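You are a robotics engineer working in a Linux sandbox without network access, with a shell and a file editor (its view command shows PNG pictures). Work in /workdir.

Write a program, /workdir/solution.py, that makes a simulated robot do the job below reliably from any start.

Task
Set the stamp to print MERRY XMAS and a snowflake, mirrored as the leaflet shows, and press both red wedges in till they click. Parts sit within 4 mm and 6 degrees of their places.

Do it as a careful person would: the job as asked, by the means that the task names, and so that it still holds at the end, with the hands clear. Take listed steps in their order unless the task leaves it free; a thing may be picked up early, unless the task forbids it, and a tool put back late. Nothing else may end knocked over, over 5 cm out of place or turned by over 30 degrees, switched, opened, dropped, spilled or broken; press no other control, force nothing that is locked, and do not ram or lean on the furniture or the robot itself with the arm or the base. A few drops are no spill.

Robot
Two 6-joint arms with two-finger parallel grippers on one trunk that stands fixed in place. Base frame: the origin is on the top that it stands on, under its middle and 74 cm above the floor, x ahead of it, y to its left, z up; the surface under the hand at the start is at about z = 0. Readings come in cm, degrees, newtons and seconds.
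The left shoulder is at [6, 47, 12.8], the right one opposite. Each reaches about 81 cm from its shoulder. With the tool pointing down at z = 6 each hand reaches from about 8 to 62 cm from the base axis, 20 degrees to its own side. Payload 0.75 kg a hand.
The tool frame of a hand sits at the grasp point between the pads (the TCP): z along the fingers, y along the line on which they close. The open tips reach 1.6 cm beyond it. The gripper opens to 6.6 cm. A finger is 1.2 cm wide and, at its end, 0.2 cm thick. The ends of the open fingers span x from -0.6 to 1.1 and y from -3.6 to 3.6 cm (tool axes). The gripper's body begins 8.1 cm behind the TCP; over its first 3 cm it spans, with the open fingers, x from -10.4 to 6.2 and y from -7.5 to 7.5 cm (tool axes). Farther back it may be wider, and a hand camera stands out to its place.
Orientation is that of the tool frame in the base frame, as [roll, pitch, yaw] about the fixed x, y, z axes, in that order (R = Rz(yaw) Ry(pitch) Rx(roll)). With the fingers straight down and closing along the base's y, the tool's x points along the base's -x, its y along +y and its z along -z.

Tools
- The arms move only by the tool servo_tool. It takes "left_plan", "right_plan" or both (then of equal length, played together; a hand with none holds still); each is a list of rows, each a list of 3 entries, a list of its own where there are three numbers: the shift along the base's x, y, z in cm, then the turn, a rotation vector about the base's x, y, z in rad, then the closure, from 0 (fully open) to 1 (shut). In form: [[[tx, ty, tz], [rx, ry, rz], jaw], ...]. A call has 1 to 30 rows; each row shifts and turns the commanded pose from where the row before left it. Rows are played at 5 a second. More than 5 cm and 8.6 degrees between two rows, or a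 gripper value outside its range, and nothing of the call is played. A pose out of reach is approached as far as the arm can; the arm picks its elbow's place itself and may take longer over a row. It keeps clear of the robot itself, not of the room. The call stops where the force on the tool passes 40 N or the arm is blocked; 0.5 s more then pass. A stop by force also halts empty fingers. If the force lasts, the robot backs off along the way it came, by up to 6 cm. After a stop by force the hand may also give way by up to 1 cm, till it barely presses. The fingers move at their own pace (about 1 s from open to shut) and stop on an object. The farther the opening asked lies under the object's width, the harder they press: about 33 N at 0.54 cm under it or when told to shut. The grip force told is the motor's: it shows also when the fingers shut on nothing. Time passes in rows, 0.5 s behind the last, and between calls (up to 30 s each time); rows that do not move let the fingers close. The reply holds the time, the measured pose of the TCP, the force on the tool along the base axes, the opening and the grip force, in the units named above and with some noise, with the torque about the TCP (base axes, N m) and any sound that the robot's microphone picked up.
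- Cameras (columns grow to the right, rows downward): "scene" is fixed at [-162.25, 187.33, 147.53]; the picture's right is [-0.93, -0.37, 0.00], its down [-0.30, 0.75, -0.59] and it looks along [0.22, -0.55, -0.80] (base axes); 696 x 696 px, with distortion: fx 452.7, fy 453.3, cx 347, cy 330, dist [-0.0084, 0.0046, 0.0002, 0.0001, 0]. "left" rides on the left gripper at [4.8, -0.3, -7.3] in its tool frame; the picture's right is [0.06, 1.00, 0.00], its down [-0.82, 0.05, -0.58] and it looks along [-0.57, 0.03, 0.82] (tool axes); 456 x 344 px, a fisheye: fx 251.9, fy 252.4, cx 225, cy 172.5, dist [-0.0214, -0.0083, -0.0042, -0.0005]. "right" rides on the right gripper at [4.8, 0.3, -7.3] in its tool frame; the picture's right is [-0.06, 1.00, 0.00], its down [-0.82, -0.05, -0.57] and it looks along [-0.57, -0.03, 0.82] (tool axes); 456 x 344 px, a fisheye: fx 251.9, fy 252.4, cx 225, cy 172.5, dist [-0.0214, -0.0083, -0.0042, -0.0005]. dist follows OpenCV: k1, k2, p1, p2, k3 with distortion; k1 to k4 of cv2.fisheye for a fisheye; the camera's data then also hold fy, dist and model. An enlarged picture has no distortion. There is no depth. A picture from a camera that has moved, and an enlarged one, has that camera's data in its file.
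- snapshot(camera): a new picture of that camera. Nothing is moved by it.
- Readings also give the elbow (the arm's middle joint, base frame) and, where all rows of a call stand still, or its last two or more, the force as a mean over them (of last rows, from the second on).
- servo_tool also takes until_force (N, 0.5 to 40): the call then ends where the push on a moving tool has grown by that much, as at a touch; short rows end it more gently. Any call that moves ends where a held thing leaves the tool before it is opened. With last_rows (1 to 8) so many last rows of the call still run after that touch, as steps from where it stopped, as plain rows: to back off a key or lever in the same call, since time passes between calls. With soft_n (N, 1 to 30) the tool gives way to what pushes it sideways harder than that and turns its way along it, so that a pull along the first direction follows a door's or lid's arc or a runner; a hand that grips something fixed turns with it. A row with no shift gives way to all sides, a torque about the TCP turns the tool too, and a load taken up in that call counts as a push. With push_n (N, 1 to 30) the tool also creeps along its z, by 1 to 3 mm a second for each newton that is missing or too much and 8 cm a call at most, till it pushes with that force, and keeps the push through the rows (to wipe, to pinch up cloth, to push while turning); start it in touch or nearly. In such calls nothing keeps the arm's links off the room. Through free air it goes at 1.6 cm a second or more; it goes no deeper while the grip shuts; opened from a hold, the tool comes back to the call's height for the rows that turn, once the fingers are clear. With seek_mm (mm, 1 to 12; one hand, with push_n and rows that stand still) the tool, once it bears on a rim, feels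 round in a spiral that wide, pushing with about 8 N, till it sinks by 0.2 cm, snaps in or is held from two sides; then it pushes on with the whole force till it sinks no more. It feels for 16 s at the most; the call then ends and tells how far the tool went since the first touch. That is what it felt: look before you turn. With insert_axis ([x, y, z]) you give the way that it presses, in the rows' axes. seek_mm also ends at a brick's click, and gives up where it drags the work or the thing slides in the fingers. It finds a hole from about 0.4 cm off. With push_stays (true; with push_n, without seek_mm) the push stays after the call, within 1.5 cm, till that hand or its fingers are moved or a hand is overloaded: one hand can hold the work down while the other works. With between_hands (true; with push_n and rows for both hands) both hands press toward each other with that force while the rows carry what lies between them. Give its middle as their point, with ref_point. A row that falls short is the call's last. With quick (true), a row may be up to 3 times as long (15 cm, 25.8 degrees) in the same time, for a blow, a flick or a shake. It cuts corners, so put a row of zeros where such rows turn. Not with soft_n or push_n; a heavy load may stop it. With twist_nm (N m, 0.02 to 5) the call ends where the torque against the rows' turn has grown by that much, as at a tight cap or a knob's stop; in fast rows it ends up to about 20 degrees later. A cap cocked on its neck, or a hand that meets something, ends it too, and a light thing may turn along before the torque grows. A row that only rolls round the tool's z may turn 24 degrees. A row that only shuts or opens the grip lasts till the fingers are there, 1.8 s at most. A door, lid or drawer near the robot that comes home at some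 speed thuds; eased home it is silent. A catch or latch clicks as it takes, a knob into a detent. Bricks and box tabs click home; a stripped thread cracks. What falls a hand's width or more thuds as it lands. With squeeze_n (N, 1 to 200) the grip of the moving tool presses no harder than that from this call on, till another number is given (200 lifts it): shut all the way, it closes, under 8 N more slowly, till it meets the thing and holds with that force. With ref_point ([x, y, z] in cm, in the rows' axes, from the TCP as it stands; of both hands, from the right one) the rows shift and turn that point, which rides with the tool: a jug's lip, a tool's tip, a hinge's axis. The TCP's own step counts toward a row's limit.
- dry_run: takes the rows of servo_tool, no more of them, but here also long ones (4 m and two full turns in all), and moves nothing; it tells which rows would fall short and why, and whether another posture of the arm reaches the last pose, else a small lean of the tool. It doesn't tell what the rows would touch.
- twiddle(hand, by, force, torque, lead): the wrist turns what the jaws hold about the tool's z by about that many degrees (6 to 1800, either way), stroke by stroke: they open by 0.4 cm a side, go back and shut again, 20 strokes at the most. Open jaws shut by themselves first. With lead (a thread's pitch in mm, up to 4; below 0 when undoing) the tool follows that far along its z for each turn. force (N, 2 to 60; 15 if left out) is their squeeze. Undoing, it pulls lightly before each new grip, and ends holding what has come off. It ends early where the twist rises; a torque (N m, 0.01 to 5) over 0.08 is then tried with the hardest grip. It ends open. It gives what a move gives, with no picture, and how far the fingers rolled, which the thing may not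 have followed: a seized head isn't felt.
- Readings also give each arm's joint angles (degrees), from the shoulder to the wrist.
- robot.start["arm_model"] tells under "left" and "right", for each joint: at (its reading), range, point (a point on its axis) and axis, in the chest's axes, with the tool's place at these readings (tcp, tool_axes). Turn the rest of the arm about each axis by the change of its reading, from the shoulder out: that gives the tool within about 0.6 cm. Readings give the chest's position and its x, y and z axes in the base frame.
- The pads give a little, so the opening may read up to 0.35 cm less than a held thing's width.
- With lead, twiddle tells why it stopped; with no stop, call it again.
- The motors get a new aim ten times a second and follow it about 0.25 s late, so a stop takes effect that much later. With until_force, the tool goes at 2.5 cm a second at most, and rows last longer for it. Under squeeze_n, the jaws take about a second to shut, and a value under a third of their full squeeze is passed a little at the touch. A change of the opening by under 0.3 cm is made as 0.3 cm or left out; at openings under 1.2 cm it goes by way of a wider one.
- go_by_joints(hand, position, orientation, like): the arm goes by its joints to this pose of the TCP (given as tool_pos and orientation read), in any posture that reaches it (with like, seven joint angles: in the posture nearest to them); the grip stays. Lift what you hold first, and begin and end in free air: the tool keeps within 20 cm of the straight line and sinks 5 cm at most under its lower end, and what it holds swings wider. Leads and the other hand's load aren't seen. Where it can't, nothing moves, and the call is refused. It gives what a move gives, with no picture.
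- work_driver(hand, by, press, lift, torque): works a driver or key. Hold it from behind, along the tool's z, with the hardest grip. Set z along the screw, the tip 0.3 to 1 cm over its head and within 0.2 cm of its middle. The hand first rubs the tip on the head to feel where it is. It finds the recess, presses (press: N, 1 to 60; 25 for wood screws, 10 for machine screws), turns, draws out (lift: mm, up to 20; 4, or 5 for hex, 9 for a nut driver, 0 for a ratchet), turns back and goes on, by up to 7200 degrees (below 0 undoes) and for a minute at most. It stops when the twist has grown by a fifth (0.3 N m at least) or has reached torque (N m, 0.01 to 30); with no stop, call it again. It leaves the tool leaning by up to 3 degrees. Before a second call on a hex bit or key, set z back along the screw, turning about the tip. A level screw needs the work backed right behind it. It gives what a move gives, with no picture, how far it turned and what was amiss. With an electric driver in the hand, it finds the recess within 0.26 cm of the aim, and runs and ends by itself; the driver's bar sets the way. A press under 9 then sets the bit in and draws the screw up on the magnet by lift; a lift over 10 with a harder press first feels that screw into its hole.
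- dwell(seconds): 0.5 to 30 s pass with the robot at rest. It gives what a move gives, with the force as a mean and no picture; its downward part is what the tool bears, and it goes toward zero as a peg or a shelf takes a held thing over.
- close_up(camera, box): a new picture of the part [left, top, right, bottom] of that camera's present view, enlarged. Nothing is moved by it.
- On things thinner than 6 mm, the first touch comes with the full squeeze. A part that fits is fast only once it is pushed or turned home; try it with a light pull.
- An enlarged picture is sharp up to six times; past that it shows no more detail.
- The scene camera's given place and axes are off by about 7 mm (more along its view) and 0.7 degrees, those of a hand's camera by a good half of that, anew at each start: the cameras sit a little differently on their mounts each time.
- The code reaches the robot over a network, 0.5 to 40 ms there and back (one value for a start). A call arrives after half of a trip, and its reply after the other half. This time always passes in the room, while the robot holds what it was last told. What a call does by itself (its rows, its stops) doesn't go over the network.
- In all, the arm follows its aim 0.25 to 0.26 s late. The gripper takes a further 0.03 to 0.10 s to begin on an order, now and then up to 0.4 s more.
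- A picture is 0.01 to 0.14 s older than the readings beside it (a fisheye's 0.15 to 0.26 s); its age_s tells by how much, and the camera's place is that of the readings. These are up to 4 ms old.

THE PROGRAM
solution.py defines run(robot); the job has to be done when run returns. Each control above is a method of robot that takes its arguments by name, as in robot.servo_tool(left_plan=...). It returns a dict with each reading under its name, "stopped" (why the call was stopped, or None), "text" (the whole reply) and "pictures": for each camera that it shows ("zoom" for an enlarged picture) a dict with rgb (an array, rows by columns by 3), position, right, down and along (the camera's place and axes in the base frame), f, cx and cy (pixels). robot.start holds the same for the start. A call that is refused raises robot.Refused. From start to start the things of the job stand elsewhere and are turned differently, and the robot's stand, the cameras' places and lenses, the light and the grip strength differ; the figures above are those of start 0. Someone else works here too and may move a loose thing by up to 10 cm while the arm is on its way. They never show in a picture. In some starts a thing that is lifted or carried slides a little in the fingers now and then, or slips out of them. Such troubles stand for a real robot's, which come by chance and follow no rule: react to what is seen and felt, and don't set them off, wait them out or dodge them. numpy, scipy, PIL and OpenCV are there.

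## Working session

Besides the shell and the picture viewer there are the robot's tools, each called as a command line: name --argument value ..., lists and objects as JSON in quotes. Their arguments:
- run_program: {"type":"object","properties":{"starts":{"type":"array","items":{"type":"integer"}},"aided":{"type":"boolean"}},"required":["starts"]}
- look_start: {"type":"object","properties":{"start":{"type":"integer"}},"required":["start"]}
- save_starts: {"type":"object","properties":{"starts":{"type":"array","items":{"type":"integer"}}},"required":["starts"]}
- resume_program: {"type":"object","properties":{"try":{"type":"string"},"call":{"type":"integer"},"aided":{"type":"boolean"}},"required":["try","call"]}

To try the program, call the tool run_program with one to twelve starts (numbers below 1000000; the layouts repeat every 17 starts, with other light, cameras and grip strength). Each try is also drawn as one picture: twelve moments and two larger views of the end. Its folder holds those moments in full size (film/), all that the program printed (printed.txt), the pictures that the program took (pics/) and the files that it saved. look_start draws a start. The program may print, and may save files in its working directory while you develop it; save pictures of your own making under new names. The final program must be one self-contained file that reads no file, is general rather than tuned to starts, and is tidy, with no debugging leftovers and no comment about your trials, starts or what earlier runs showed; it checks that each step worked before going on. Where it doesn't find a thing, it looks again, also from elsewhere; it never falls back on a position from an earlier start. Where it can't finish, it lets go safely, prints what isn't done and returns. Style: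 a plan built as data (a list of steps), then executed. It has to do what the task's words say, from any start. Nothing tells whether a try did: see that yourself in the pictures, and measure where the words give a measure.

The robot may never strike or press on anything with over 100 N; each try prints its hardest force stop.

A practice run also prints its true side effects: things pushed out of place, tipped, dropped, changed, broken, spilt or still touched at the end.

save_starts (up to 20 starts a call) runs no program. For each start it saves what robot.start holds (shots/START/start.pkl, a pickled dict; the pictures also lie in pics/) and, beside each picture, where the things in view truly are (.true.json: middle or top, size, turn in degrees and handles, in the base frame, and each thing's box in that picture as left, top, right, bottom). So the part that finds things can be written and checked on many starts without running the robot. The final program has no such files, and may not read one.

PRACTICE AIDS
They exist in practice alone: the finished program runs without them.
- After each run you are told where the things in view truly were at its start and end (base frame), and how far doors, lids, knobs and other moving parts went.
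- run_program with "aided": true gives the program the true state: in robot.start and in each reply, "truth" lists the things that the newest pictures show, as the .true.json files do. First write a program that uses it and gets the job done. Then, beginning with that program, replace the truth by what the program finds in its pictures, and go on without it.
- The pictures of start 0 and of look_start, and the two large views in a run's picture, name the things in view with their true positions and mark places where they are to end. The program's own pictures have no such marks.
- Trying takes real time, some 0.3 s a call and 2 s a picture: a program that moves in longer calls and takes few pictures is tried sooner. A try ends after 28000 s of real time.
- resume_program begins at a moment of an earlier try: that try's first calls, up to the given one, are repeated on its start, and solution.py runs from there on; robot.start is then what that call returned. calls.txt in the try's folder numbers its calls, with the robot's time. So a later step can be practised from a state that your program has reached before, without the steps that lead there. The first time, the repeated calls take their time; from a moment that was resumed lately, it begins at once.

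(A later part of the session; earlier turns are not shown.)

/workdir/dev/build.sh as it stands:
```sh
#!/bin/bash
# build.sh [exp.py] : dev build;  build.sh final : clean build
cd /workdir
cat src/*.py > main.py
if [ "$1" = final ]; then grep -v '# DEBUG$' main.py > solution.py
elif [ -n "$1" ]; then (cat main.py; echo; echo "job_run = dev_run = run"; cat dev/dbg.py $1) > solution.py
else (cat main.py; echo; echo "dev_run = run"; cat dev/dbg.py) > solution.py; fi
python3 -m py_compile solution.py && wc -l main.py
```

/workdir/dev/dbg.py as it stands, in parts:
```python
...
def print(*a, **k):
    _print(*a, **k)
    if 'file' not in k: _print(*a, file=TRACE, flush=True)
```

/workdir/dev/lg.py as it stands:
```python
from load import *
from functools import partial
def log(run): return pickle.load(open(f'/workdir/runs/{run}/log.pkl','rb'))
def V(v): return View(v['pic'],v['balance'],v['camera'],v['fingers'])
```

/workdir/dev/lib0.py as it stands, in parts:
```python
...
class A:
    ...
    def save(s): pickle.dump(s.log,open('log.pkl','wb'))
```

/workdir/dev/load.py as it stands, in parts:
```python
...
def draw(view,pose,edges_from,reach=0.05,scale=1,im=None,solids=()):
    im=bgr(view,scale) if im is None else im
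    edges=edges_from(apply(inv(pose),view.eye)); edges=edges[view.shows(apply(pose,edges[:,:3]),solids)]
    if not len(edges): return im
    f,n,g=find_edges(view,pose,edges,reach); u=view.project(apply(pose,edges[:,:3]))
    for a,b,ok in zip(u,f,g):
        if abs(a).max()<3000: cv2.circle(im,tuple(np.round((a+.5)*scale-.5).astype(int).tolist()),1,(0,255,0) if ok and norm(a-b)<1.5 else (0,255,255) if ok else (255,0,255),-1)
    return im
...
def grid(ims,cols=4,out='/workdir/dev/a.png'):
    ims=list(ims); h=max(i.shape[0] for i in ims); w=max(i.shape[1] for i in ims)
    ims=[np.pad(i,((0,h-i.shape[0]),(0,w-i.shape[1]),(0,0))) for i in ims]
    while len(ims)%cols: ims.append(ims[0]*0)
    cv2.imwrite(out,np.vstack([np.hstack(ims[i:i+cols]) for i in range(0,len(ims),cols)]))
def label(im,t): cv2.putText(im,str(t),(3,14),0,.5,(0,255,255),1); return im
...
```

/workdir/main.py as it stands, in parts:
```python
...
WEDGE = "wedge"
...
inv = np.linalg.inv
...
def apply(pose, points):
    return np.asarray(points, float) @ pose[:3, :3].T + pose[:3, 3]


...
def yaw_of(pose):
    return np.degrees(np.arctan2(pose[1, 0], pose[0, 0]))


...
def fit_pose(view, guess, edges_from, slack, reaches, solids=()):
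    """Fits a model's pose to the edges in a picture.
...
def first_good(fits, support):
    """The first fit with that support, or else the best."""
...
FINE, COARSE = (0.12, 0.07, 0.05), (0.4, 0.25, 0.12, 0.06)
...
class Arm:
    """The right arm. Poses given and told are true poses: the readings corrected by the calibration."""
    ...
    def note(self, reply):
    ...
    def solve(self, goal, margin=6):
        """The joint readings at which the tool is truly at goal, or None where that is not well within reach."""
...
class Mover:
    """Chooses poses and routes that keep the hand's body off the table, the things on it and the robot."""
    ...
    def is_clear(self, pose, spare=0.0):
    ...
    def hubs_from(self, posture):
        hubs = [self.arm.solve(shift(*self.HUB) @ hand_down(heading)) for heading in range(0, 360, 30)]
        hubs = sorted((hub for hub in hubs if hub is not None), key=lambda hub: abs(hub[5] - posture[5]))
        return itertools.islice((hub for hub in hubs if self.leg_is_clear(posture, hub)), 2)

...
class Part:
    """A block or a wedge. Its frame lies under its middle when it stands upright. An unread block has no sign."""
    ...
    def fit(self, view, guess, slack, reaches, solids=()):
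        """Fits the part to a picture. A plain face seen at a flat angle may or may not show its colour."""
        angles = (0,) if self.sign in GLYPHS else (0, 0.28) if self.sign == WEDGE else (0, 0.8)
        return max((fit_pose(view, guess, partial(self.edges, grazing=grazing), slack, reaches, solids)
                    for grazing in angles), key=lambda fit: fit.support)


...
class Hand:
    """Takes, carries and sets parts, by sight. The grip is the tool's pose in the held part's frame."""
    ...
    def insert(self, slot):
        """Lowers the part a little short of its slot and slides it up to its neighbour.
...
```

```bash
cd /workdir && sed -n 1345,1777p solution.py
```

```text
        for spare, lean, (width, tips, frame) in itertools.product((SPARE, 0.4), (0, -16, 16), pinches):
            grip = pinch_pose(tips, 0, lean)
            if self.has_room(raised(frame @ grip, 0.3), width + spare, without) and self.mover.reaches(frame @ grip):
                pose = self.destination(Part(None, frame), grip, pose_of(frame[:3, :3]) @ turn("x", 12))
                if pose is not None:
                    return frame @ grip, width + spare, pose @ grip
        return None

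    def for_resting(self, part, grip):
        """A pose on the table for a held part, on the side that is lowest now."""
        lowest = np.argmax(abs(part.pose[2, :3]))
        down = part.pose[:3, lowest] * -np.sign(part.pose[2, lowest])
        level = pose_of(Rotation.align_vectors([[0, 0, -1]], [down])[0].as_matrix()) @ part.pose
        return self.destination(part, grip, grounded(level, part.size))

    def for_pressing(self, slot):
        """The pose of the shut fingers on a wedge, in the holder's frame."""
        poses = (slot @ pinch_pose(WEDGE_SIZE[2], heading, lean, aside=-0.15)
                 for headings in ((90, 270), (0, 180)) for lean in (0, -8, 8) for heading in headings)
        return next((pose for pose in poses if self.mover.reaches(self.scout.holder @ pose)), None)


# ---------------------------------------------------------------- taking and setting down

class Hand:
    """Takes, carries and sets parts, by sight. The grip is the tool's pose in the held part's frame."""

    IN_HAND = (0.25, 0.1, 0.2, 0.02, 0.08, 0.02)     # slack of a fit: a part between the pads
    FIRM = (0.03, 0.03, 0.02, 0.005, 0.005, 0.005)   # slack of a fit: a part that has stayed put between them
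    SLIDES = [shift(*PINCH + (x, 0, z)) @ turn("y", swing) @ shift(*-PINCH)
              for swing in (0, -15, 15, -30, 30) for x in (0, -0.4, 0.4) for z in (0, 0.4, 0.8)]

    def __init__(self, arm, mover, scout):
        self.arm, self.mover, self.scout = arm, mover, scout
        self.part, self.grip, self.bore = None, None, False

    def go(self, goal):
        if not self.mover.go(goal):
            raise Trouble("there is no clear way")

    def rise(self):
        poses = [backed(self.arm.pose, by) for by in np.linspace(CARRY, 0, 5)]
        self.arm.move(next((pose for pose in poses if self.arm.solve(pose, 1) is not None), poses[0]), within=1)

    def let_go(self, spare):
        self.arm.ease()
        self.arm.release(spare)
        self.part = None

    def relocate(self, part):
        view = self.arm.zoom(part.centre, 3)
        guesses = (shift(*part.centre + (x, y, 0)) @ turn("z", by) @ shift(*-part.centre) @ part.pose
                   for by, x, y in itertools.product((0, -12, 12), (0, -0.4, 0.4), (0, -0.4, 0.4)))
        solids = self.scout.solids(without=part)
        fit = first_good((part.fit(view, guess, level_slack(guess), (0.25, *FINE), solids) for guess in guesses), 0.8)
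        if fit.support < 0.58:
            raise Trouble("a part is not where it was")
        part.pose = fit.pose

    def take(self, part, grip):
        self.go(backed(part.pose @ grip, CARRY))
        self.arm.grip(width_in(grip, part) + SPARE)
        self.relocate(part)
        for height, within in ((1.7, 0.15), (0, 0.1)):
            self.arm.move(backed(part.pose @ grip, height), within, rounds=5)
            self.relocate(part)
        self.arm.grip(0)
        if abs(self.arm.width + 0.1 - width_in(grip, part)) > 0.25:
            raise Trouble("the fingers missed a part")
        self.part, self.grip = part, pinched(inv(part.pose) @ self.arm.pose, part)
        self.scout.loose.remove(part)
        self.rise()
        self.look_at_part()

    def find_held(self, view, tolerance=0.0):
        """Finds how the part lies between the pads, and tells whether it was found.

        A change within the tolerance leaves the known grip as it is. A wedge's plain outline tells little,
        so a wedge counts as having slid only where that fits clearly better.
        """
        part, solids, top = self.part, self.scout.holder_solids(), (0, 0, self.part.size[2])
        fit = part.fit(view, part.pose, self.FIRM, FINE, solids)
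        if fit.support > 0.65 and norm(apply(fit.pose, top) - apply(part.pose, top)) < tolerance:
            return True
        bonus = 0.22 if part.sign == WEDGE else -0.1
        slides = (self.arm.pose @ slide @ inv(self.grip) for slide in self.SLIDES[:1 if fit.support > 0.7 else None])
        slid = first_good((part.fit(view, guess, self.IN_HAND, (0.25, *FINE), solids) for guess in slides), 0.75)
        if slid.support > fit.support + bonus:
            fit = slid
        if fit.support < 0.45 or fit.found < 14:
            return False
        part.pose, self.grip = fit.pose, inv(fit.pose) @ self.arm.pose
        return True

    def view_held(self, point, radius):
        """A picture of a point of the tool, with the held part put where the known grip has it."""
        if not self.arm.holds:
            raise Trouble("a part has slipped out")
        self.part.pose = self.arm.pose @ inv(self.grip)
        return self.arm.zoom(apply(self.arm.pose, point), radius)

    def look_at_part(self):
        return self.find_held(self.view_held(PINCH, 3))

    def set_down(self, pose):
        self.go(backed(pose @ self.grip, CARRY))
        self.look_at_part()
        self.arm.move(backed(pose @ self.grip, 1.6), 0.25, rounds=2)
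        if self.look_at_part():
            self.arm.move(raised(pose @ self.grip, 0.5), 0.25, rounds=2)
        self.arm.touch(2.4)
        self.part.pose, self.part.known_top = pose, False
        self.scout.loose.append(self.part)
        self.let_go(SPARE)
        self.rise()

    def pluck(self, tool, opening, goal):
        """Pinches whatever lies at the tool's pose and lowers it onto the table under goal, by touch."""
        self.go(backed(tool, CARRY))
        self.arm.grip(opening)
        for height in (1.7, 0):
            self.arm.move(backed(tool, height), within=0.15)
        self.arm.grip(0)
        if not self.arm.holds:
            raise Trouble("the fingers missed a part")
        self.rise()
        self.go(backed(goal, CARRY))
        self.arm.move(raised(goal, 0.4), within=0.4)
        self.arm.touch(4)
        self.let_go(SPARE)
        self.rise()

    def look_at_holder(self):
        """The held part's pose in the holder's frame."""
        view = self.view_held((2.4, 0, 2.5), 5)
        sunk = apply(inv(self.scout.holder), self.part.pose[:3, 3])[2] < HOLDER_TOP + 0.12
        hidden = sunk and self.part.sign == WEDGE
        if not (hidden or self.find_held(view, tolerance=0.06)):
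            raise Trouble("a part has slid in the fingers")
        self.scout.refit_holder(view, [self.part.corners(0.15)])
        place = inv(self.scout.holder) @ self.part.pose
        return place

    def step_to(self, place):
        """One move of the held part towards a pose in the holder's frame. Gives the pose that it is then seen at."""
        self.arm.drive(self.scout.holder @ place @ self.grip)
        self.bore = self.arm.push > Arm.TOUCH
        self.arm.ease()
        return self.look_at_holder()

    def bring(self, place, within):
        for _ in range(5):
            gap = gap_between(self.step_to(place), place)
            if np.all(abs(gap[:3]) < within) and norm(gap[3:]) < 0.03:
                return
        if np.any(abs(gap[:3]) > np.array(within) + 0.25):
            raise Trouble("a part does not go where it should")

    def enter(self, place, leeway):
        """Lowers the part into the groove. Where it catches on the rim, it is lined up anew, against its drift."""
        drift = np.zeros(2)
        for _ in range(7):
            self.bring(shift(*-drift, 1.2) @ place, (leeway, 0.05, 0.2))
            for _ in range(2):
                gap = gap_between(self.step_to(shift(*-drift, 0.3) @ place), raised(place, 0.3))
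                if gap[2] > -0.27:
                    return
                if self.bore:
                    break
            drift = np.clip(drift - 0.5 * gap[:2], -0.12, 0.12)
        raise Trouble("a part does not go into the groove")

    def insert(self, slot):
        """Lowers the part a little short of its slot and slides it up to its neighbour.

        A block slides in the groove. A wedge has no room for that: it slides above the groove and is pressed in.
        """
        short, clicks = shift(-0.4, 0, 0) @ slot, self.arm.clicks
        self.go(self.scout.holder @ raised(short, CARRY - FLOOR) @ self.grip)
        self.look_at_part()
        self.look_at_holder()
        self.bring(raised(short, 2.9), (0.15, 0.15, 0.4))
        self.bring(raised(short, 1.45), (0.2, 0.15, 0.3))
        if self.part.sign == WEDGE:
            self.enter(slot, 0.08)
            self.arm.touch(0.9)
            if self.arm.clicks == clicks:
                self.arm.press()
        else:
            self.enter(short, 0.2)
            self.bring(shift(0.03, 0, 0.1) @ slot, (0.17, 0.15, 0.2))
        part, self.part.pose = self.part, slot
        self.let_go(0.8)
        self.rise()
        view = self.arm.zoom(apply(self.scout.holder @ slot, (0, 0, 1)), 6)
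        self.scout.refit_holder(view, [apply(self.scout.holder, part.corners(0.12))])
        if not self.scout.is_seated(view, part) and part.sign != WEDGE:
            raise Trouble("a part does not sit in its place")
        self.scout.placed.append(part)

    def press(self, pose):
        """Presses with the shut fingers towards this pose in the holder's frame."""
        self.go(self.scout.holder @ raised(pose, CARRY))
        self.arm.grip(0)
        for height in (2, 1.2):
            self.arm.move(self.scout.holder @ raised(pose, height), within=0.15)
            self.scout.refit_holder(self.arm.zoom(apply(self.scout.holder, (-3, 0, HOLDER_TOP)), 6))
        for height in (0.8, 0.4, 0.15, -0.1):
            if self.arm.push < Arm.TOUCH:
                self.arm.drive(self.scout.holder @ raised(pose, height))
        self.arm.touch(0.6)
        self.arm.press()
        self.rise()

    def shift_holder(self, grip, goal):
        """Takes the empty holder by the rib between its grooves and lifts it over to goal."""
        self.go(self.scout.holder @ raised(grip, CARRY))
        self.arm.grip(3.7)
        for height in (1.7, 0):
            self.scout.refit_holder(self.arm.zoom(self.scout.holder[:3, 3], 7))
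            self.arm.move(self.scout.holder @ raised(grip, height), within=0.15)
        self.arm.grip(0)
        if not self.arm.holds:
            raise Trouble("the fingers missed the holder")
        for pose, height in ((self.scout.holder, 1.3), (goal, 1.3), (goal, 0.5)):
            self.arm.move(raised(pose @ grip, height), step=0.6)
        self.arm.touch(1.3)
        self.let_go(SPARE)
        self.rise()


# ---------------------------------------------------------------- the job

class Job:
    """The steps of the plan. Each checks its result, and raises Trouble where it is not as it should be."""

    def __init__(self, robot):
        self.robot, self.arm = robot, Arm(robot)
        self.mover = Mover(self.arm)
        self.scout = Scout(self.arm, self.mover)
        self.grips, self.hand = Grips(self.mover, self.scout), Hand(self.arm, self.mover, self.scout)
        self.mover.leaflet = find_leaflet(self.arm.view_of(robot.start["pictures"]["right"]))
        self.calibrated = self.surveyed = False
        self.home, self.clicked = None, set()

    def make_room(self):
        """Parks the left hand ahead of its shoulder. It goes by its joints, since the arm may be fully stretched."""
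        if self.arm.reply["left_tool_pos"][1] < 33:
            self.arm.note(self.robot.go_by_joints(hand="left", position=[30, 43, 27], orientation=[180, 0, 180],
                                                  like=[10, -15, 0, 100, 0, 95, 10]))
        if self.arm.reply["left_tool_pos"][1] < 33:
            raise Trouble("the left hand is in the way")

    def look_for_leaflet(self):
        for y in (-25, -40, -10):
            leaflet = find_leaflet(self.arm.snapshot()) if self.mover.look_at((42, y, 0), 30, 0, 6) else None
            if leaflet is not None:
                self.mover.leaflet = leaflet
                return
        raise Trouble("the leaflet is nowhere to be seen")

    def get_bearings(self):
        if self.mover.leaflet is None:
            self.look_for_leaflet()
        self.scout.search_holder(LOOSE)
        self.scout.calibrate()
        self.look_for_leaflet()
        self.mover.margin, self.calibrated, self.home = 0.6, True, self.scout.holder

    def take_stock(self):
        """Lists the loose parts where they may have changed. One that lies amiss on the holder is lifted off it."""
        for _ in range(4):
            if not self.surveyed:
                held = [self.hand.part] if self.hand.part else []
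                in_order = self.scout.survey(held) and (held or not self.strike_off_unseated())
                stray = None if in_order or held else self.scout.find_stray()
                self.surveyed = True
                if stray is not None:
                    self.pluck(stray)

    def strike_off_unseated(self):
        """Counts a row that is not yet locked as empty from the first part on that is amiss. Tells whether one was."""
        rows = [self.scout.row(row) for row in range(len(ROWS)) if row not in self.clicked]
        unseated = self.scout.unseated(sum(rows, []))
        for row in rows:
            for part in itertools.dropwhile(lambda part: part not in unseated, row):
                self.scout.placed.remove(part)
        return bool(unseated)

    def free_holder(self):
        """Shifts the holder by a few centimetres where the hand has too little room over it."""
        self.take_stock()
        for _ in range(2):
            choice = self.grips.for_shifting(self.home)
            if choice is None:
                return
            self.hand.shift_holder(*choice)
            self.scout.search_holder(LEVEL)

    def fetch(self, sign, slot):
        """Takes a part for the slot, or else turns or moves it to where it can be taken for it."""
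        parts = [part for part in self.scout.loose if part.sign in (sign, None)]
        if not parts:
            raise Trouble("the part is nowhere to be seen")
        part = min(parts, key=lambda part: (part.sign is None, tilt_of(part.pose) > 20, norm(part.centre - Mover.HUB)))
        self.scout.examine(part)
        if part.sign not in (sign, None):
            return
        if part.known_top and tilt_of(part.pose) < 20:
            grips = [grip for grip in self.grips.slot_grips(slot, self.scout.holder)
                     if self.mover.reaches(self.scout.holder @ slot @ grip)]
            choice = self.grips.first_serving(grips, part)
            if choice:
                part.pose = choice[0]
                self.hand.take(part, choice[1])
                return
            choice = grips and self.grips.for_moving(part, partial(self.grips.first_serving, grips))
        else:
            choice = self.grips.for_turning(part) or self.grips.for_moving(part, self.grips.for_turning)
        if not choice:
            self.mover.leeway = max(self.mover.leeway - 0.4, -0.4)
            return self.pluck(part.corners(0), part)
        self.hand.take(part, choice[0])
        self.hand.set_down(choice[1])

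    def pluck(self, points, part=None):
        """Puts a part that allows no proper grip where it lies onto the free table."""
        choice = self.grips.for_plucking(points, part)
        if choice is None:
            raise Trouble("there is no way to take the part")
        self.surveyed = False
        self.hand.pluck(*choice)

    def put_aside(self):
        self.take_stock()
        self.hand.look_at_part()
        pose = self.grips.for_resting(self.hand.part, self.hand.grip)
        if pose is None:
            raise Trouble("there is no free place")
        self.hand.set_down(pose)

    def fill(self, row, count):
        """Sets parts until the row holds that many."""
        for _ in range(20):
            self.take_stock()
            column = len(self.scout.row(row))
            if column >= count:
                return
            sign, slot = ROWS[row][column], slot_of(row, column)
            if self.hand.part is None:
                self.fetch(sign, slot)
            elif self.hand.part.sign == sign and self.grips.fits_slot(self.hand.grip, slot, self.scout.holder, 0):
                clicks = self.arm.clicks
                self.hand.insert(slot)
                self.clicked |= {row} if sign == WEDGE and self.arm.clicks > clicks else set()
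            else:
                self.put_aside()
        raise Trouble("the part cannot be brought into a good grip")

    def check_blocks(self):
        if self.strike_off_unseated():
            self.surveyed = False

    def lock(self, row):
        self.fill(row, len(ROWS[row]))
        if row not in self.clicked:
            pose, clicks = self.grips.for_pressing(self.scout.row(row)[-1].pose), self.arm.clicks
            if pose is not None:
                self.hand.press(pose)
            if self.arm.clicks == clicks:
                raise Trouble("the wedge does not click")
            self.clicked.add(row)

    def inspect(self):
        if self.scout.unseated([part for part in self.scout.placed if part.sign != WEDGE]):
            raise Trouble("not every block sits in its place")

    def recover(self):
        """Gets the hand clear and empty, and forgets what may have changed."""
        self.arm.ease()
        if self.hand.part is None or not self.arm.holds:
            self.hand.let_go(SPARE)
        if self.arm.pose[2, 3] < 6.3:
            self.hand.rise()
        self.surveyed = False
        if self.calibrated:
            self.scout.search_holder(LEVEL)
        if self.hand.part is not None:
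            self.put_aside()

    def withdraw(self):
        if self.hand.part is not None:
            self.put_aside()
        self.hand.go(shift(*Mover.HUB) @ hand_down(0))


Step = namedtuple("Step", "what action arguments")

PLAN = [
    Step("moving the left hand aside", Job.make_room, ()),
    Step("finding the holder and the leaflet", Job.get_bearings, ()),
    Step("finding the parts", Job.take_stock, ()),
    Step("making room over the holder", Job.free_holder, ()),
    *(Step(f"setting {sign} in row {row + 1}", Job.fill, (row, column + 1))
      for row, line in enumerate(LINES) for column, sign in enumerate(line)),
    Step("checking the blocks", Job.check_blocks, ()),
    *(step for row, signs in enumerate(ROWS) for step in (
        Step(f"setting the wedge in row {row + 1}", Job.fill, (row, len(signs))),
        Step(f"pressing the wedge in row {row + 1} till it clicks", Job.lock, (row,)))),
    Step("checking the stamp", Job.inspect, ()),
]
LEAVING = Step("taking the hand away", Job.withdraw, ())


def attempt(job, step, tries=7):
    for number in range(tries):
        try:
            if number:
                job.recover()
            step.action(job, *step.arguments)
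            return True
        except (Trouble, job.robot.Refused, ValueError) as trouble:
            print(f"While {step.what}: {trouble}.")
    return False


def run(robot):
    job, left = Job(robot), list(PLAN)
    while left and attempt(job, left[0]):
        left.pop(0)
    if not attempt(job, LEAVING):
        left.append(LEAVING)
    print("Not done: " + "; ".join(step.what for step in left) + "." if left else "The stamp is set and locked.")
```

```bash
cd /workdir && ls shots | tr '\n' ' '; echo; ls runs/038_start307/film; python3 - <<'E'
import json,glob,collections
seen=collections.defaultdict(dict)
for f in glob.glob('shots/*/**/*.true.json',recursive=True):
    n=int(f.split('/')[1])
    d=json.load(open(f))
    things=d if isinstance(d,list) else d.get('things',d)
    for t in (things if isinstance(things,list) else things.values()):
        name=t.get('name')
        if 'leaflet' in name: seen[n%17][name]=(t.get('middle') or t.get('top'),t.get('size'),t.get('turn') or t.get('turn_deg'))
for k in sorted(seen):
    print(k, {a:b for a,b in seen[k].items() if b[0][1]<0})
E
```

```text
0 1 10 105250 109 11 12 13 14 15 15241 16 2 200 201 202 203 204 205 205251 206 207 208 209 210 211 212 213 214 215 216 217 218 219 220 221 222 223 224 225 226 227 228 229 230 231 232 233 234 235 236 237 238 239 25242 3 305252 35243 4 405253 45244 5 505254 5240 55245 6 605255 65246 7 705256 75247 8 805257 85248 9 905258 95249 995259 
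00_0s.png
01_37s.png
02_72s.png
03_127s.png
04_179s.png
05_252s.png
06_348s.png
07_483s.png
08_632s.png
09_803s.png
10_990s.png
11_1114s.pngTraceback (most recent call last):
  File "<stdin>", line 11, in <module>
TypeError: 'NoneType' object is not subscriptable
```

```bash
cd /workdir && python3 - <<'E'
from PIL import Image
import glob
fs=['runs/038_start307/pics/000_right.png','runs/038_start307/pics/704_zoom.png','runs/038_start307/pics/707_zoom.png','runs/038_start307/pics/709_zoom.png']
import os
print([os.path.exists(f) for f in fs]); print(sorted(os.listdir('runs/038_start307/pics'))[:30])
ims=[Image.open(f).convert('RGB').resize((400,400)) for f in fs if os.path.exists(f)]
W=Image.new('RGB',(400*len(ims),400))
for i,im in enumerate(ims): W.paste(im,(400*i,0))
W.save('dev/a.png')
E
cat dev/dbg.py | head -80
```

```text
[True, True, True, True]
['000_left.json', '000_left.png', '000_right.json', '000_right.png', '000_scene.json', '000_scene.png', '003_zoom.json', '003_zoom.png', '007_zoom.json', '007_zoom.png', '010_zoom.json', '010_zoom.png', '014_zoom.json', '014_zoom.png', '018_zoom.json', '018_zoom.png', '022_zoom.json', '022_zoom.png', '026_zoom.json', '026_zoom.png', '029_zoom.json', '029_zoom.png', '033_zoom.json', '033_zoom.png', '037_right.json', '037_right.png', '040_zoom.json', '040_zoom.png', '044_zoom.json', '044_zoom.png']


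# ======== dev harness
import pickle, time
np.set_printoptions(precision=2, suppress=True, linewidth=200)
LOG = dict(views=[], drives=[], calls=[])
TRUTH = {'n': 0}
class Proxy:
    def __init__(s, robot):
        s.r = robot; s.start = robot.start; s.Refused = robot.Refused; s.n = 0; s.note(robot.start)
    def note(s, rep):
        if rep.get('truth'): TRUTH['now'] = rep['truth']; TRUTH.setdefault('first', rep['truth'])
        if 'time_s' in rep: TRUTH['t'] = rep['time_s']
    def __getattr__(s, name):
        def call(**k):
            rep = getattr(s.r, name)(**k); s.n += 1; TRUTH['n'] = s.n; s.note(rep)
            LOG['calls'].append((s.n, name, k, {a: b for a, b in rep.items() if a != 'pictures'}))
            return rep
        return call
JOB = []
_job_init = Job.__init__
def job_init(s, robot): _job_init(s, robot); JOB.append(s)
Job.__init__ = job_init
def state_now():
    if not JOB: return None
    j = JOB[-1]; P = lambda p: p and (p.sign, p.pose, p.known_top)
    return dict(held=P(j.hand.part), grip=j.hand.grip, holder=j.scout.holder, placed=[P(p) for p in j.scout.placed], loose=[P(p) for p in j.scout.loose], offsets=j.arm.offsets, mount=j.arm.mount, leaflet=j.mover.leaflet)
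_view_of = Arm.view_of
def view_of(s, pic):
    v = _view_of(s, pic)
    import traceback
    who = [f.name for f in traceback.extract_stack()[-6:-2]]
    LOG['views'].append(dict(n=TRUTH.get('n'), pic=pic, balance=s.balance, camera=v.camera, fingers=v.fingers, pose=s.pose, joints=s.joints, width=s.width, truth=TRUTH.get('now'), who=who, state=state_now()))
    return v
Arm.view_of = view_of
_drive = Arm.drive
def drive(s, goal, *a, **k):
    q0, play, target = s.joints, s.play, s.aim_for(goal); r = _drive(s, goal, *a, **k)
    LOG['drives'].append((TRUTH.get('n'), q0, target, s.joints, play, gap_between(s.forward(s.joints), s.forward(target)), k, r))
    return r
Arm.drive = drive
def truth_of(name): return [t for t in TRUTH['now'] if name in t['name']]
def run(robot):
    try: dev_run(Proxy(robot))
    finally:
        print('time', TRUTH.get('t'), 'calls', TRUTH.get('n'), 'pics', len(LOG['views']), 'cpu', round(time.process_time()))
        pickle.dump(LOG, open('log.pkl', 'wb'))
TRACE = open('trace.txt', 'w')
def trace(*a): print(TRUTH.get('n'), *a, file=TRACE, flush=True)
_print = print
def print(*a, **k):
    _print(*a, **k)
    if 'file' not in k: _print(*a, file=TRACE, flush=True)
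```

View /workdir/dev/a.png

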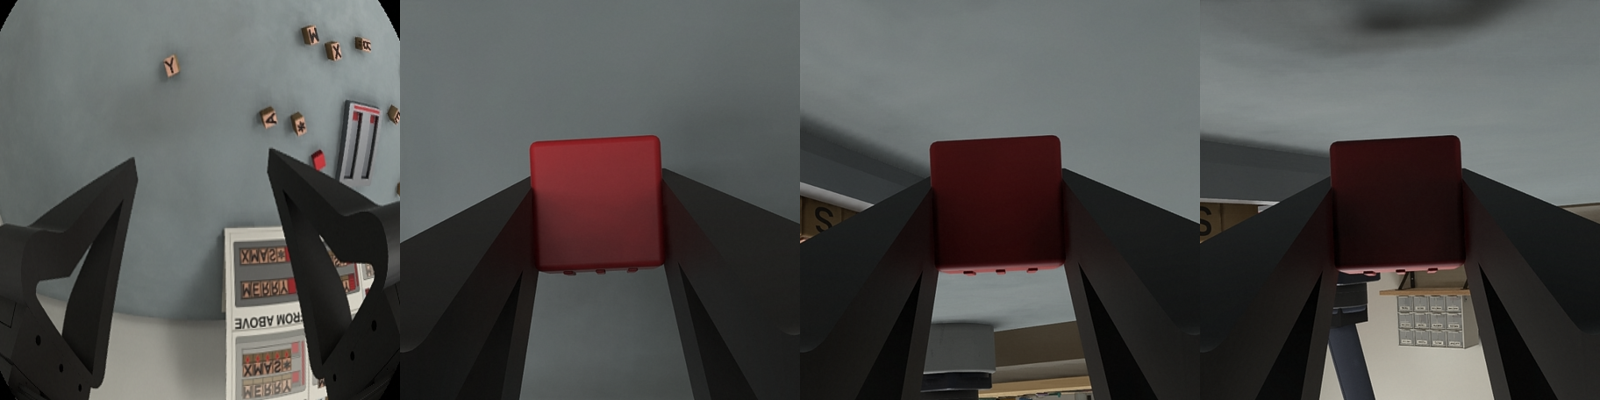

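```bash
cd /workdir && f=$(find shots/1 -name '*right.true.json' | head -1); head -c 900 $f; echo; python3 - <<'E'
import json,glob,collections
seen=collections.defaultdict(dict)
for f in glob.glob('shots/*/**/*.true.json',recursive=True):
    n=int(f.split('/')[1])
    d=json.load(open(f))
    things=d if isinstance(d,list) else d.get('things',d)
    for t in (things if isinstance(things,list) else things.values()):
        name=t.get('name')
        if 'leaflet' in name: seen[n%17][name]={k:v for k,v in t.items() if k not in('name','box')}
for k in sorted(seen):
    print(k, {a:list(b.values()) for a,b in seen[k].items() if 'greeting' in a or 'stamp' in a})
E
```

```text
{"time_s": 0.0, "things": [{"name": "type holder", "centre": [38.0, -21.6, 0.8], "size": [11.8, 8.6, 1.6], "yaw": 1.0, "tilt": 0, "foot_top_z": [0.0, 1.6], "box": [304, 93, 377, 176]}, {"name": "letter m block", "centre": [24.6, -9.4, 1.3], "size": [1.6, 2.0, 2.5], "yaw": -174.0, "tilt": 0, "foot_top_z": [0.0, 2.5], "box": [410, 52, 434, 73]}, {"name": "letter e block", "centre": [32.1, -13.2, 1.3], "size": [1.6, 2.0, 2.5], "yaw": -124.0, "tilt": 0, "foot_top_z": [0.0, 2.5], "box": [385, 94, 406, 118]}, {"name": "letter r block", "centre": [27.5, -2.5, 1.3], "size": [1.6, 2.0, 2.5], "yaw": -5.0, "tilt": 0, "foot_top_z": [0.0, 2.5], "box": [436, 79, 456, 98]}, {"name": "letter r block", "centre": [24.1, -23.6, 1.3], "size": [1.6, 2.0, 2.5], "yaw": -174.0, "tilt": 0, "foot_top_z": [0.0, 2.5], "box": [326, 32, 351, 50]}, {"name": "letter y block", "centre": [29.5, -54.3, 1.3], "size": [1.6,
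0 {}
3 {}
5 {}
7 {}
8 {}
9 {'stamp leaflet': [[61.4, -28.0, 13.3], [42.0, 19.3, 26.5], -90.0, 0, [0.0, 26.5]]}
10 {}
11 {'stamp leaflet': [[57.3, -32.1, 13.3], [42.0, 19.3, 26.5], -89.0, 0, [0.0, 26.5]]}
12 {}
15 {}
16 {}
```

```bash
cd /workdir && cp solution.py dev/final_v8.py && dev/build.sh
```

```text
1799 main.py
```

run_program --starts '[307]' --aided true

```text
start 307: the program ran to its end; ended at 1031 s after 621 calls; force stops 0; side effects: greeting leaflet is still touched; picture: runs/039_start307/film.png
truly, at the start (base frame, cm): type holder middle [38.0, -21.6, 0.8], turned 1.0 degrees; letter m block middle [24.6, -9.4, 1.3], turned -174.0 degrees; letter e block middle [32.1, -13.2, 1.3], turned -124.0 degrees; letter r block middle [27.5, -2.5, 1.3], turned -5.0 degrees; letter r block middle [24.1, -23.6, 1.3], turned -174.0 degrees; letter y block middle [29.5, -54.3, 1.3], turned 107.0 degrees; letter x block middle [26.3, -30.0, 1.3], turned -68.0 degrees; letter m block middle [25.2, -34.2, 1.3], turned -68.0 degrees; letter a block middle [35.4, -40.4, 1.3], turned -159.0 degrees; letter s block middle [44.5, -4.5, 1.3], turned -74.0 degrees; snowflake block middle [35.9, -35.4, 1.3], turned -66.0 degrees; red wedge middle [40.6, -30.6, 0.7], turned 28.0 degrees; red wedge middle [18.4, -33.6, 0.7], turned 105.0 degrees; thick rainbow tag middle [40.5, 49.3, 2.3], turned -90.0 degrees; rainbow trimmings board middle [34.0, 46.0, 1.1], turned -90.0 degrees; sample card middle [43.5, 27.5, 0.5], turned -90.0 degrees
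truly, at the end (base frame, cm): type holder middle [38.0, -21.6, 0.8], turned 1.0 degrees; letter m block middle [40.4, -23.7, 1.9], turned 2.0 degrees; letter e block middle [40.3, -19.3, 1.9], turned 2.0 degrees; letter r block middle [37.2, -19.5, 1.9], turned 2.0 degrees; letter r block middle [38.7, -19.4, 1.9], turned 2.0 degrees; letter y block middle [35.6, -19.5, 1.9], turned 2.0 degrees; letter x block middle [42.0, -23.7, 1.9], turned -179.0 degrees; letter m block middle [41.9, -19.3, 1.9], turned 1.0 degrees; letter a block middle [38.9, -23.8, 1.9], turned 2.0 degrees; letter s block middle [37.3, -23.8, 1.9], turned -178.0 degrees; snowflake block middle [35.7, -23.9, 1.9], turned -178.0 degrees; red wedge middle [39.7, -33.1, 1.0], turned -32.0 degrees; stamp leaflet middle [62.9, -26.0, 13.3], turned -83.0 degrees; thick rainbow tag middle [40.5, 49.3, 2.3], turned -90.0 degrees; rainbow trimmings board middle [34.0, 46.0, 1.1], turned -90.0 degrees; sample card middle [43.5, 27.5, 0.5], turned -90.0 degrees
While setting the wedge in row 2: there is no clear way.
   at call 608
While setting the wedge in row 2: the holder is nowhere to be seen.
   at call 610
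While setting the wedge in row 2: the holder is nowhere to be seen.
   at call 611
While setting the wedge in row 2: the holder is nowhere to be seen.
   at call 612
While setting the wedge in row 2: the holder is nowhere to be seen.
   at call 613
While setting the wedge in row 2: the holder is nowhere to be seen.
   at call 614
While setting the wedge in row 2: the holder is nowhere to be seen.
   at call 615
While taking the hand away: there is no clear way.
   at call 615
While taking the hand away: the holder is nowhere to be seen.
   at call 616
While taking the hand away: the holder is nowhere to be seen.
   at call 617
While taking the hand away: the holder is nowhere to be seen.
   at call 618
While taking the hand away: the holder is nowhere to be seen.
   at call 619
While taking the hand away: the holder is nowhere to be seen.
   at call 620
While taking the hand away: the holder is nowhere to be seen.
   at call 621
Not done: setting the wedge in row 2; pressing the wedge in row 2 till it clicks; checking the stamp; taking the hand away.
time 1030.6 calls 621 pics 193 cpu 499
```

```bash
cd /workdir && cat dev/show.py | head -40; tail -25 runs/039_start307/trace.txt; python3 dev/show.py 039_start307 580 612 2>&1 | cut -c1-230 | tail -40; sed -n 1,30p dev/seat.py
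```

```text
import sys; sys.path.insert(0,'/workdir/dev')
from lg import *
def show(run, a, b):
    L=log(run); print('==',run)
    for n,name,k,rep in L['calls']:
        if a<=n<=b:
            t=rep.get('text','')
            if name=='dry_run': print(n,name,t[:220])
            elif name=='servo_tool': print(n,len(k.get('right_plan',[])),rep['right_tool_pos'],rep['right_orientation'],rep['right_joint angles'],'w',rep['right_grip_width'],rep['stopped'],rep.get('right_mean force'),rep.get('heard') or '')
            else: print(n,name)
if __name__=='__main__': show(sys.argv[1],int(sys.argv[2]),int(sys.argv[3]))
   at call 611
While setting the wedge in row 2: the holder is nowhere to be seen.
   at call 612
While setting the wedge in row 2: the holder is nowhere to be seen.
   at call 613
While setting the wedge in row 2: the holder is nowhere to be seen.
   at call 614
While setting the wedge in row 2: the holder is nowhere to be seen.
   at call 615
While taking the hand away: there is no clear way.
   at call 615
While taking the hand away: the holder is nowhere to be seen.
   at call 616
While taking the hand away: the holder is nowhere to be seen.
   at call 617
While taking the hand away: the holder is nowhere to be seen.
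   at call 618
While taking the hand away: the holder is nowhere to be seen.
   at call 619
While taking the hand away: the holder is nowhere to be seen.
   at call 620
While taking the hand away: the holder is nowhere to be seen.
   at call 621
Not done: setting the wedge in row 2; pressing the wedge in row 2 till it clicks; checking the stamp; taking the hand away.
time 1030.6 calls 621 pics 193 cpu 499
== 039_start307
580 5 [38.0, -33.05, 1.39] [-175.9, -34.3, -6.1] [33.6, 3.2, 0.0, 141.8, -75.4, 18.3, -71.8] w 3.1 None [-2.62, -1.39, 1.64] 
581 close_up
582 3 [38.07, -33.04, 1.42] [-175.7, -34.3, -6.5] [33.6, 3.3, 0.0, 141.6, -75.1, 18.4, -71.8] w 1.88 None [-2.6, -1.96, 0.76] 
583 7 [36.48, -32.76, 5.62] [-175.7, -34.7, -6.1] [36.2, -6.6, 0.0, 141.8, -53.3, 24.0, -93.4] w 1.88 None [2.39, 1.26, -2.06] 
584 close_up
585 dry_run every row is in reach
586 20 [42.92, -34.99, 6.49] [-177.7, 42.8, -34.3] [4.4, 32.5, 0.0, 84.8, 27.4, 96.4, -145.7] w 1.88 None [-4.83, -0.26, 0.23] 
587 close_up
588 7 [42.22, -34.76, 3.51] [-176.6, 58.2, -32.7] [2.4, 43.2, 0.0, 80.4, 33.7, 105.0, -149.2] w 1.88 None [-5.71, 0.04, 0.97] 
589 close_up
590 5 [40.52, -33.58, 2.52] [-176.4, 58.2, -32.2] [4.0, 41.8, 0.0, 85.4, 34.2, 101.3, -150.5] w 1.88 None [5.88, 0.32, -2.37] 
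591 4 [40.59, -33.55, 2.46] [-176.1, 58.0, -32.0] [4.0, 41.8, 0.0, 85.5, 34.2, 101.1, -150.7] w 1.88 None [4.91, 0.02, -1.75] 
592 4 [40.58, -33.54, 2.46] [-176.1, 58.0, -32.0] [4.0, 41.8, 0.0, 85.5, 34.2, 101.0, -150.7] w 1.88 None [3.45, -0.29, -1.16] 
593 4 [40.61, -33.53, 2.38] [-175.8, 57.8, -31.8] [4.0, 41.8, 0.0, 85.6, 34.2, 100.8, -150.8] w 1.88 None [2.74, -0.11, -0.71] 
594 4 [40.62, -33.53, 2.37] [-175.6, 57.7, -31.6] [4.0, 41.8, 0.0, 85.6, 34.2, 100.8, -150.9] w 1.88 None [0.7, -0.06, 0.15] 
595 4 [40.64, -33.5, 2.31] [-175.3, 57.5, -31.3] [4.0, 41.8, 0.0, 85.6, 34.2, 100.5, -151.1] w 1.88 None [1.66, 0.02, 0.3] 
596 4 [40.65, -33.5, 2.28] [-175.2, 57.5, -31.2] [4.0, 41.8, 0.0, 85.6, 34.2, 100.4, -151.1] w 1.88 None [0.78, 0.14, 0.91] 
597 4 [40.73, -33.48, 2.21] [-174.9, 57.3, -31.0] [4.0, 41.8, 0.0, 85.6, 34.2, 100.2, -151.3] w 1.88 None [1.3, 0.33, 1.16] 
598 4 [40.74, -33.48, 2.17] [-174.8, 57.2, -30.9] [4.0, 41.8, 0.0, 85.7, 34.2, 100.1, -151.4] w 1.88 None [0.58, 0.05, 1.23] 
599 4 [40.72, -33.46, 2.02] [-174.8, 57.2, -30.9] [4.0, 42.0, 0.0, 85.7, 34.2, 99.9, -151.5] w 1.88 None [-0.03, 0.29, 1.28] 
600 4 [40.7, -33.49, 1.93] [-174.7, 57.2, -30.9] [4.0, 42.1, 0.0, 85.7, 34.2, 99.8, -151.6] w 1.88 None [0.75, -0.14, 3.4] 
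601 4 [40.69, -33.48, 1.93] [-174.6, 57.3, -30.8] [4.0, 42.1, 0.0, 85.7, 34.2, 99.8, -151.6] w 1.88 None [0.41, -0.42, 5.96] 
602 4 [40.69, -33.48, 1.93] [-174.6, 57.3, -30.7] [4.0, 42.1, 0.0, 85.7, 34.3, 99.8, -151.7] w 1.88 None [0.64, -0.47, 4.4] 
603 4 [40.67, -33.48, 1.94] [-174.6, 57.3, -30.7] [4.0, 42.1, 0.0, 85.7, 34.3, 99.9, -151.7] w 1.88 None [-1.55, -0.08, 1.43] 
604 3 [40.67, -33.48, 1.94] [-174.5, 57.4, -30.7] [4.0, 42.1, 0.0, 85.7, 34.3, 99.9, -151.7] w 1.95 None [1.16, -0.31, 2.17] 
605 3 [40.67, -33.48, 1.93] [-174.5, 57.3, -30.7] [4.0, 42.1, 0.0, 85.7, 34.3, 99.9, -151.7] w 1.98 None [2.31, 0.15, 2.41] 
606 3 [40.69, -33.47, 1.9] [-174.5, 57.2, -30.7] [4.0, 42.1, 0.0, 85.8, 34.3, 99.7, -151.7] w 3.07 None [1.96, 0.14, 0.4] 
607 7 [45.27, -36.61, 5.54] [-174.6, 58.3, -30.5] [0.2, 46.7, 0.0, 69.1, 33.8, 112.6, -147.4] w 3.07 None [-6.04, 0.3, 0.75] 
608 3 [45.29, -36.62, 5.54] [-174.6, 58.3, -30.5] [0.2, 46.7, 0.0, 69.1, 33.8, 112.6, -147.4] w 6.57 None [-4.59, 0.17, 0.51] 
609 3 [45.36, -36.62, 5.52] [-174.6, 58.3, -30.5] [0.2, 46.8, 0.0, 69.0, 33.8, 112.6, -147.4] w 6.57 None [-3.03, -0.05, 0.25] 
610 7 [48.75, -39.05, 7.92] [-175.3, 59.3, -30.9] [-2.3, 53.5, 0.0, 51.5, 35.4, 123.8, -142.2] w 6.57 None [-8.12, 0.41, 0.47] 
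611 3 [48.91, -39.06, 7.87] [-175.1, 59.1, -30.9] [-2.3, 53.8, 0.0, 51.0, 35.5, 123.8, -142.1] w 6.57 None [-2.41, 0.26, 0.34] 
612 3 [48.93, -39.07, 7.88] [-175.2, 59.1, -31.0] [-2.3, 53.8, 0.0, 50.9, 35.6, 123.8, -142.0] w 6.57 None [-1.76, 0.21, 0.65] 
"""seat.py RUN.. : replay the seated check on the logged overview pictures"""
import sys,glob; sys.path.insert(0,'/workdir/dev')
from lg import *
import load
out=[]
g=Scout.is_seated.__globals__
g['trace']=lambda *a: out.append(a)
for run in sys.argv[1:]:
  for d in sorted(glob.glob(f'/workdir/runs/{run}_start*')):
    L=log(d.split('/')[-1]); res=[]; bad=[]
    for v in L['views']:
        if not ({'unseated','inspect'}&set(v['who'])): continue
        st=v['state']; s=Scout.__new__(Scout); s.holder=st['holder']; s.placed=[Part(a,b) for a,b,_ in st['placed']]; s.loose=[]
        view=V(v)
        try: s.refit_holder(view)
        except Trouble: bad.append((v['n'],'holder')); continue
        for p in s.placed:
            ok=s.is_seated(view,p); a=out[-1]
            if p.sign!=WEDGE: res.append(a[2])
            if not ok: bad.append((v['n'],p.sign,float(a[2]),float(a[4][0].round(2))))
    print(d.split('/')[-1],len(res),'min',sorted(np.round(res,2).tolist())[:4],bad[:12])
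```

```bash
cd /workdir && cat dev/lg.py dev/load.py | head -70; cat > dev/stuck.py <<'E'
import sys; sys.path.insert(0,'/workdir/dev')
from lg import *
import pickle
L=log('039_start307')
class R: pass
r=R(); r.start=pickle.load(open('/workdir/shots/1/start.pkl','rb'))
arm=Arm(r); st=L['views'][-1]['state']; arm.offsets, arm.mount=st['offsets'],st['mount']
print('limits',np.degrees(arm.limits).round(0).tolist(),'offsets',np.degrees(arm.offsets).round(1))
m=Mover(arm); m.leaflet=st['leaflet']; m.margin=0.6
print('leaflet',m.leaflet[:3,3],yaw_of(m.leaflet))
for n,name,k,rep in L['calls']:
    if name=='servo_tool' and n in (586,588,590,606,607,610):
        arm.note(rep); p=arm.pose
        body=apply(p,m.BODY); ahead,_,h=apply(inv(m.leaflet),body).T
        print(n,p[:3,3].round(1),'clear',m.is_clear(p),'leaf',(0.5*h-ahead).min().round(1),'low',body[:,2].min().round(1),'solve',arm.solve(p,1) is not None,np.degrees(arm.joints).round(0))
        print('   hubs',len(list(m.hubs_from(arm.joints))))
E
python3 dev/stuck.py; grep -n "^58[0-9]\|^57[0-9]" runs/039_start307/trace.txt | cut -c1-200
```

```text
from load import *
from functools import partial
def log(run): return pickle.load(open(f'/workdir/runs/{run}/log.pkl','rb'))
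def V(v): return View(v['pic'],v['balance'],v['camera'],v['fingers'])
import glob,sys,pickle,json,time
sys.path.insert(0,'/workdir/dev')
_src=''.join(open(f).read() for f in sorted(glob.glob('/workdir/src/*.py')))
open('/workdir/main.py','w').write(_src)
exec(compile(_src,'/workdir/main.py','exec'))
np.set_printoptions(precision=2,suppress=True,linewidth=200)
def bgr(view,scale=1): return cv2.resize(np.clip(view.rgb[:,:,::-1]*1.2,0,255).astype(np.uint8),None,fx=scale,fy=scale)
def draw(view,pose,edges_from,reach=0.05,scale=1,im=None,solids=()):
    im=bgr(view,scale) if im is None else im
    edges=edges_from(apply(inv(pose),view.eye)); edges=edges[view.shows(apply(pose,edges[:,:3]),solids)]
    if not len(edges): return im
    f,n,g=find_edges(view,pose,edges,reach); u=view.project(apply(pose,edges[:,:3]))
    for a,b,ok in zip(u,f,g):
        if abs(a).max()<3000: cv2.circle(im,tuple(np.round((a+.5)*scale-.5).astype(int).tolist()),1,(0,255,0) if ok and norm(a-b)<1.5 else (0,255,255) if ok else (255,0,255),-1)
    return im
def draw_fingers(view,im,scale=1):
    for c in view.fingers: cv2.polylines(im,[cv2.convexHull(np.int32(view.project(c)*scale))],True,(255,128,0))
    return im
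def grid(ims,cols=4,out='/workdir/dev/a.png'):
    ims=list(ims); h=max(i.shape[0] for i in ims); w=max(i.shape[1] for i in ims)
    ims=[np.pad(i,((0,h-i.shape[0]),(0,w-i.shape[1]),(0,0))) for i in ims]
    while len(ims)%cols: ims.append(ims[0]*0)
    cv2.imwrite(out,np.vstack([np.hstack(ims[i:i+cols]) for i in range(0,len(ims),cols)]))
def label(im,t): cv2.putText(im,str(t),(3,14),0,.5,(0,255,255),1); return im
TRUTH={}
def trace(*a): print(*a)
limits [[-175.0, 175.0], [-104.0, 70.0], [2.0, 178.0], [-175.0, 175.0], [-105.0, 126.0], [-175.0, 175.0]] offsets [ 0.  -0.2  0.4 -2.3  2.2 -0.5]
leaflet [ 50.75 -35.25   0.  ] 0.0
586 [ 42.  -35.8   6.6] clear True leaf 2.6 low 7.6 solve True [   4.   33.   85.   27.   96. -146.]
   hubs 2
588 [ 41.3 -35.6   3.8] clear False leaf -2.7 low 2.2 solve True [   2.   43.   80.   34.  105. -149.]
   hubs 0
590 [ 39.6 -34.4   2.8] clear False leaf -1.5 low 1.2 solve True [   4.   42.   85.   34.  101. -151.]
   hubs 2
606 [ 39.8 -34.3   2.2] clear False leaf -1.6 low 0.7 solve True [   4.   42.   86.   34.  100. -152.]
   hubs 2
607 [ 44.4 -37.4   5.8] clear False leaf -4.8 low 4.1 solve True [   0.   47.   69.   34.  113. -147.]
   hubs 0
610 [ 48.  -39.8   8.1] clear False leaf -7.5 low 6.4 solve True [  -2.   53.   52.   36.  124. -142.]
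   hubs 0
432:570   ribs [0.   0.   0.08 0.  ] [-1.    0.05  0.  ]
433:570 wedge wedge [ 39.37 -33.95   0.69] 90
434:570   move to [ 39.15 -34.09   0.09] 10
435:575   loc 1.0 48 [ 0.06  0.02 -0.05]
436:579   loc 1.0 48 [-0.03 -0.01  0.01]
437:581   loc 1.0 48 [ 0.01 -0.02  0.03]
438:582   grip 1.88 33.1 [ 0.04 -0.02  0.03]
439:584   firm 1.0 30 0.029
440:584   held 1.0 30 ch [-0.01 -0.   -0.03] [ 0.  -0.1  0. ]
441:587   firm 0.61 23 0.006
442:587   slid? 0.85 46
443:587   held 0.85 46 ch [-0.46  0.01 -0.03] [ 0.2 15.  -0.1]
444:589   firm 0.69 37 0.015
445:589   slid? 0.78 42
446:589   held 0.69 37 ch [0.   0.01 0.01] [ 0. -0. -0.]
```

```bash
cd /workdir && cat > dev/slid.py <<'E'
import sys; sys.path.insert(0,'/workdir/dev')
from lg import *
L=log('039_start307')
ims=[]
for v in L['views']:
    if v['n'] in (584,587,589):
        view=V(v); st=v['state']; p=Part(WEDGE,v['pose']@inv(st['grip']))
        for g in (0,0.28):
            f=fit_pose(view,p.pose,partial(p.edges,grazing=g),Hand.FIRM,FINE)
            ims.append(label(draw(view,f.pose,partial(p.edges,grazing=g)),f"{v['n']} firm g{g} {f.support:.2f} {f.found}"))
        fits=[(p.fit(view,v['pose']@s@inv(st['grip']),Hand.IN_HAND,(0.25,*FINE)),i) for i,s in enumerate(Hand.SLIDES)]
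        print(v['n'],[(i,round(float(f.support),2),int(f.found)) for f,i in fits if f.support>0.6])
        f=first_good((f for f,i in fits),0.75)
        ims.append(label(draw(view,f.pose,p.edges),f"slid {f.support:.2f} {f.found}"))
grid([cv2.resize(i,(420,420)) for i in ims],3)
E
python3 dev/slid.py
```

```text
584 [(0, 1.0, 54), (1, 1.0, 54), (4, 1.0, 30), (5, 1.0, 54), (6, 0.69, 27), (9, 1.0, 30), (18, 1.0, 54), (19, 1.0, 54), (20, 1.0, 54), (22, 1.0, 54), (23, 1.0, 54), (24, 1.0, 54), (33, 0.63, 24), (34, 0.63, 24), (36, 0.65, 34), (37, 1.0, 54), (38, 0.69, 36), (41, 1.0, 54), (42, 0.9, 27)]
587 [(0, 0.7, 21), (1, 0.64, 23), (5, 0.63, 22), (18, 0.85, 46), (19, 0.85, 46), (20, 0.73, 38), (23, 0.72, 39)]
589 [(0, 0.78, 42), (1, 0.78, 42), (4, 0.78, 42), (5, 0.73, 38), (39, 0.71, 30), (40, 0.6, 26)]
```

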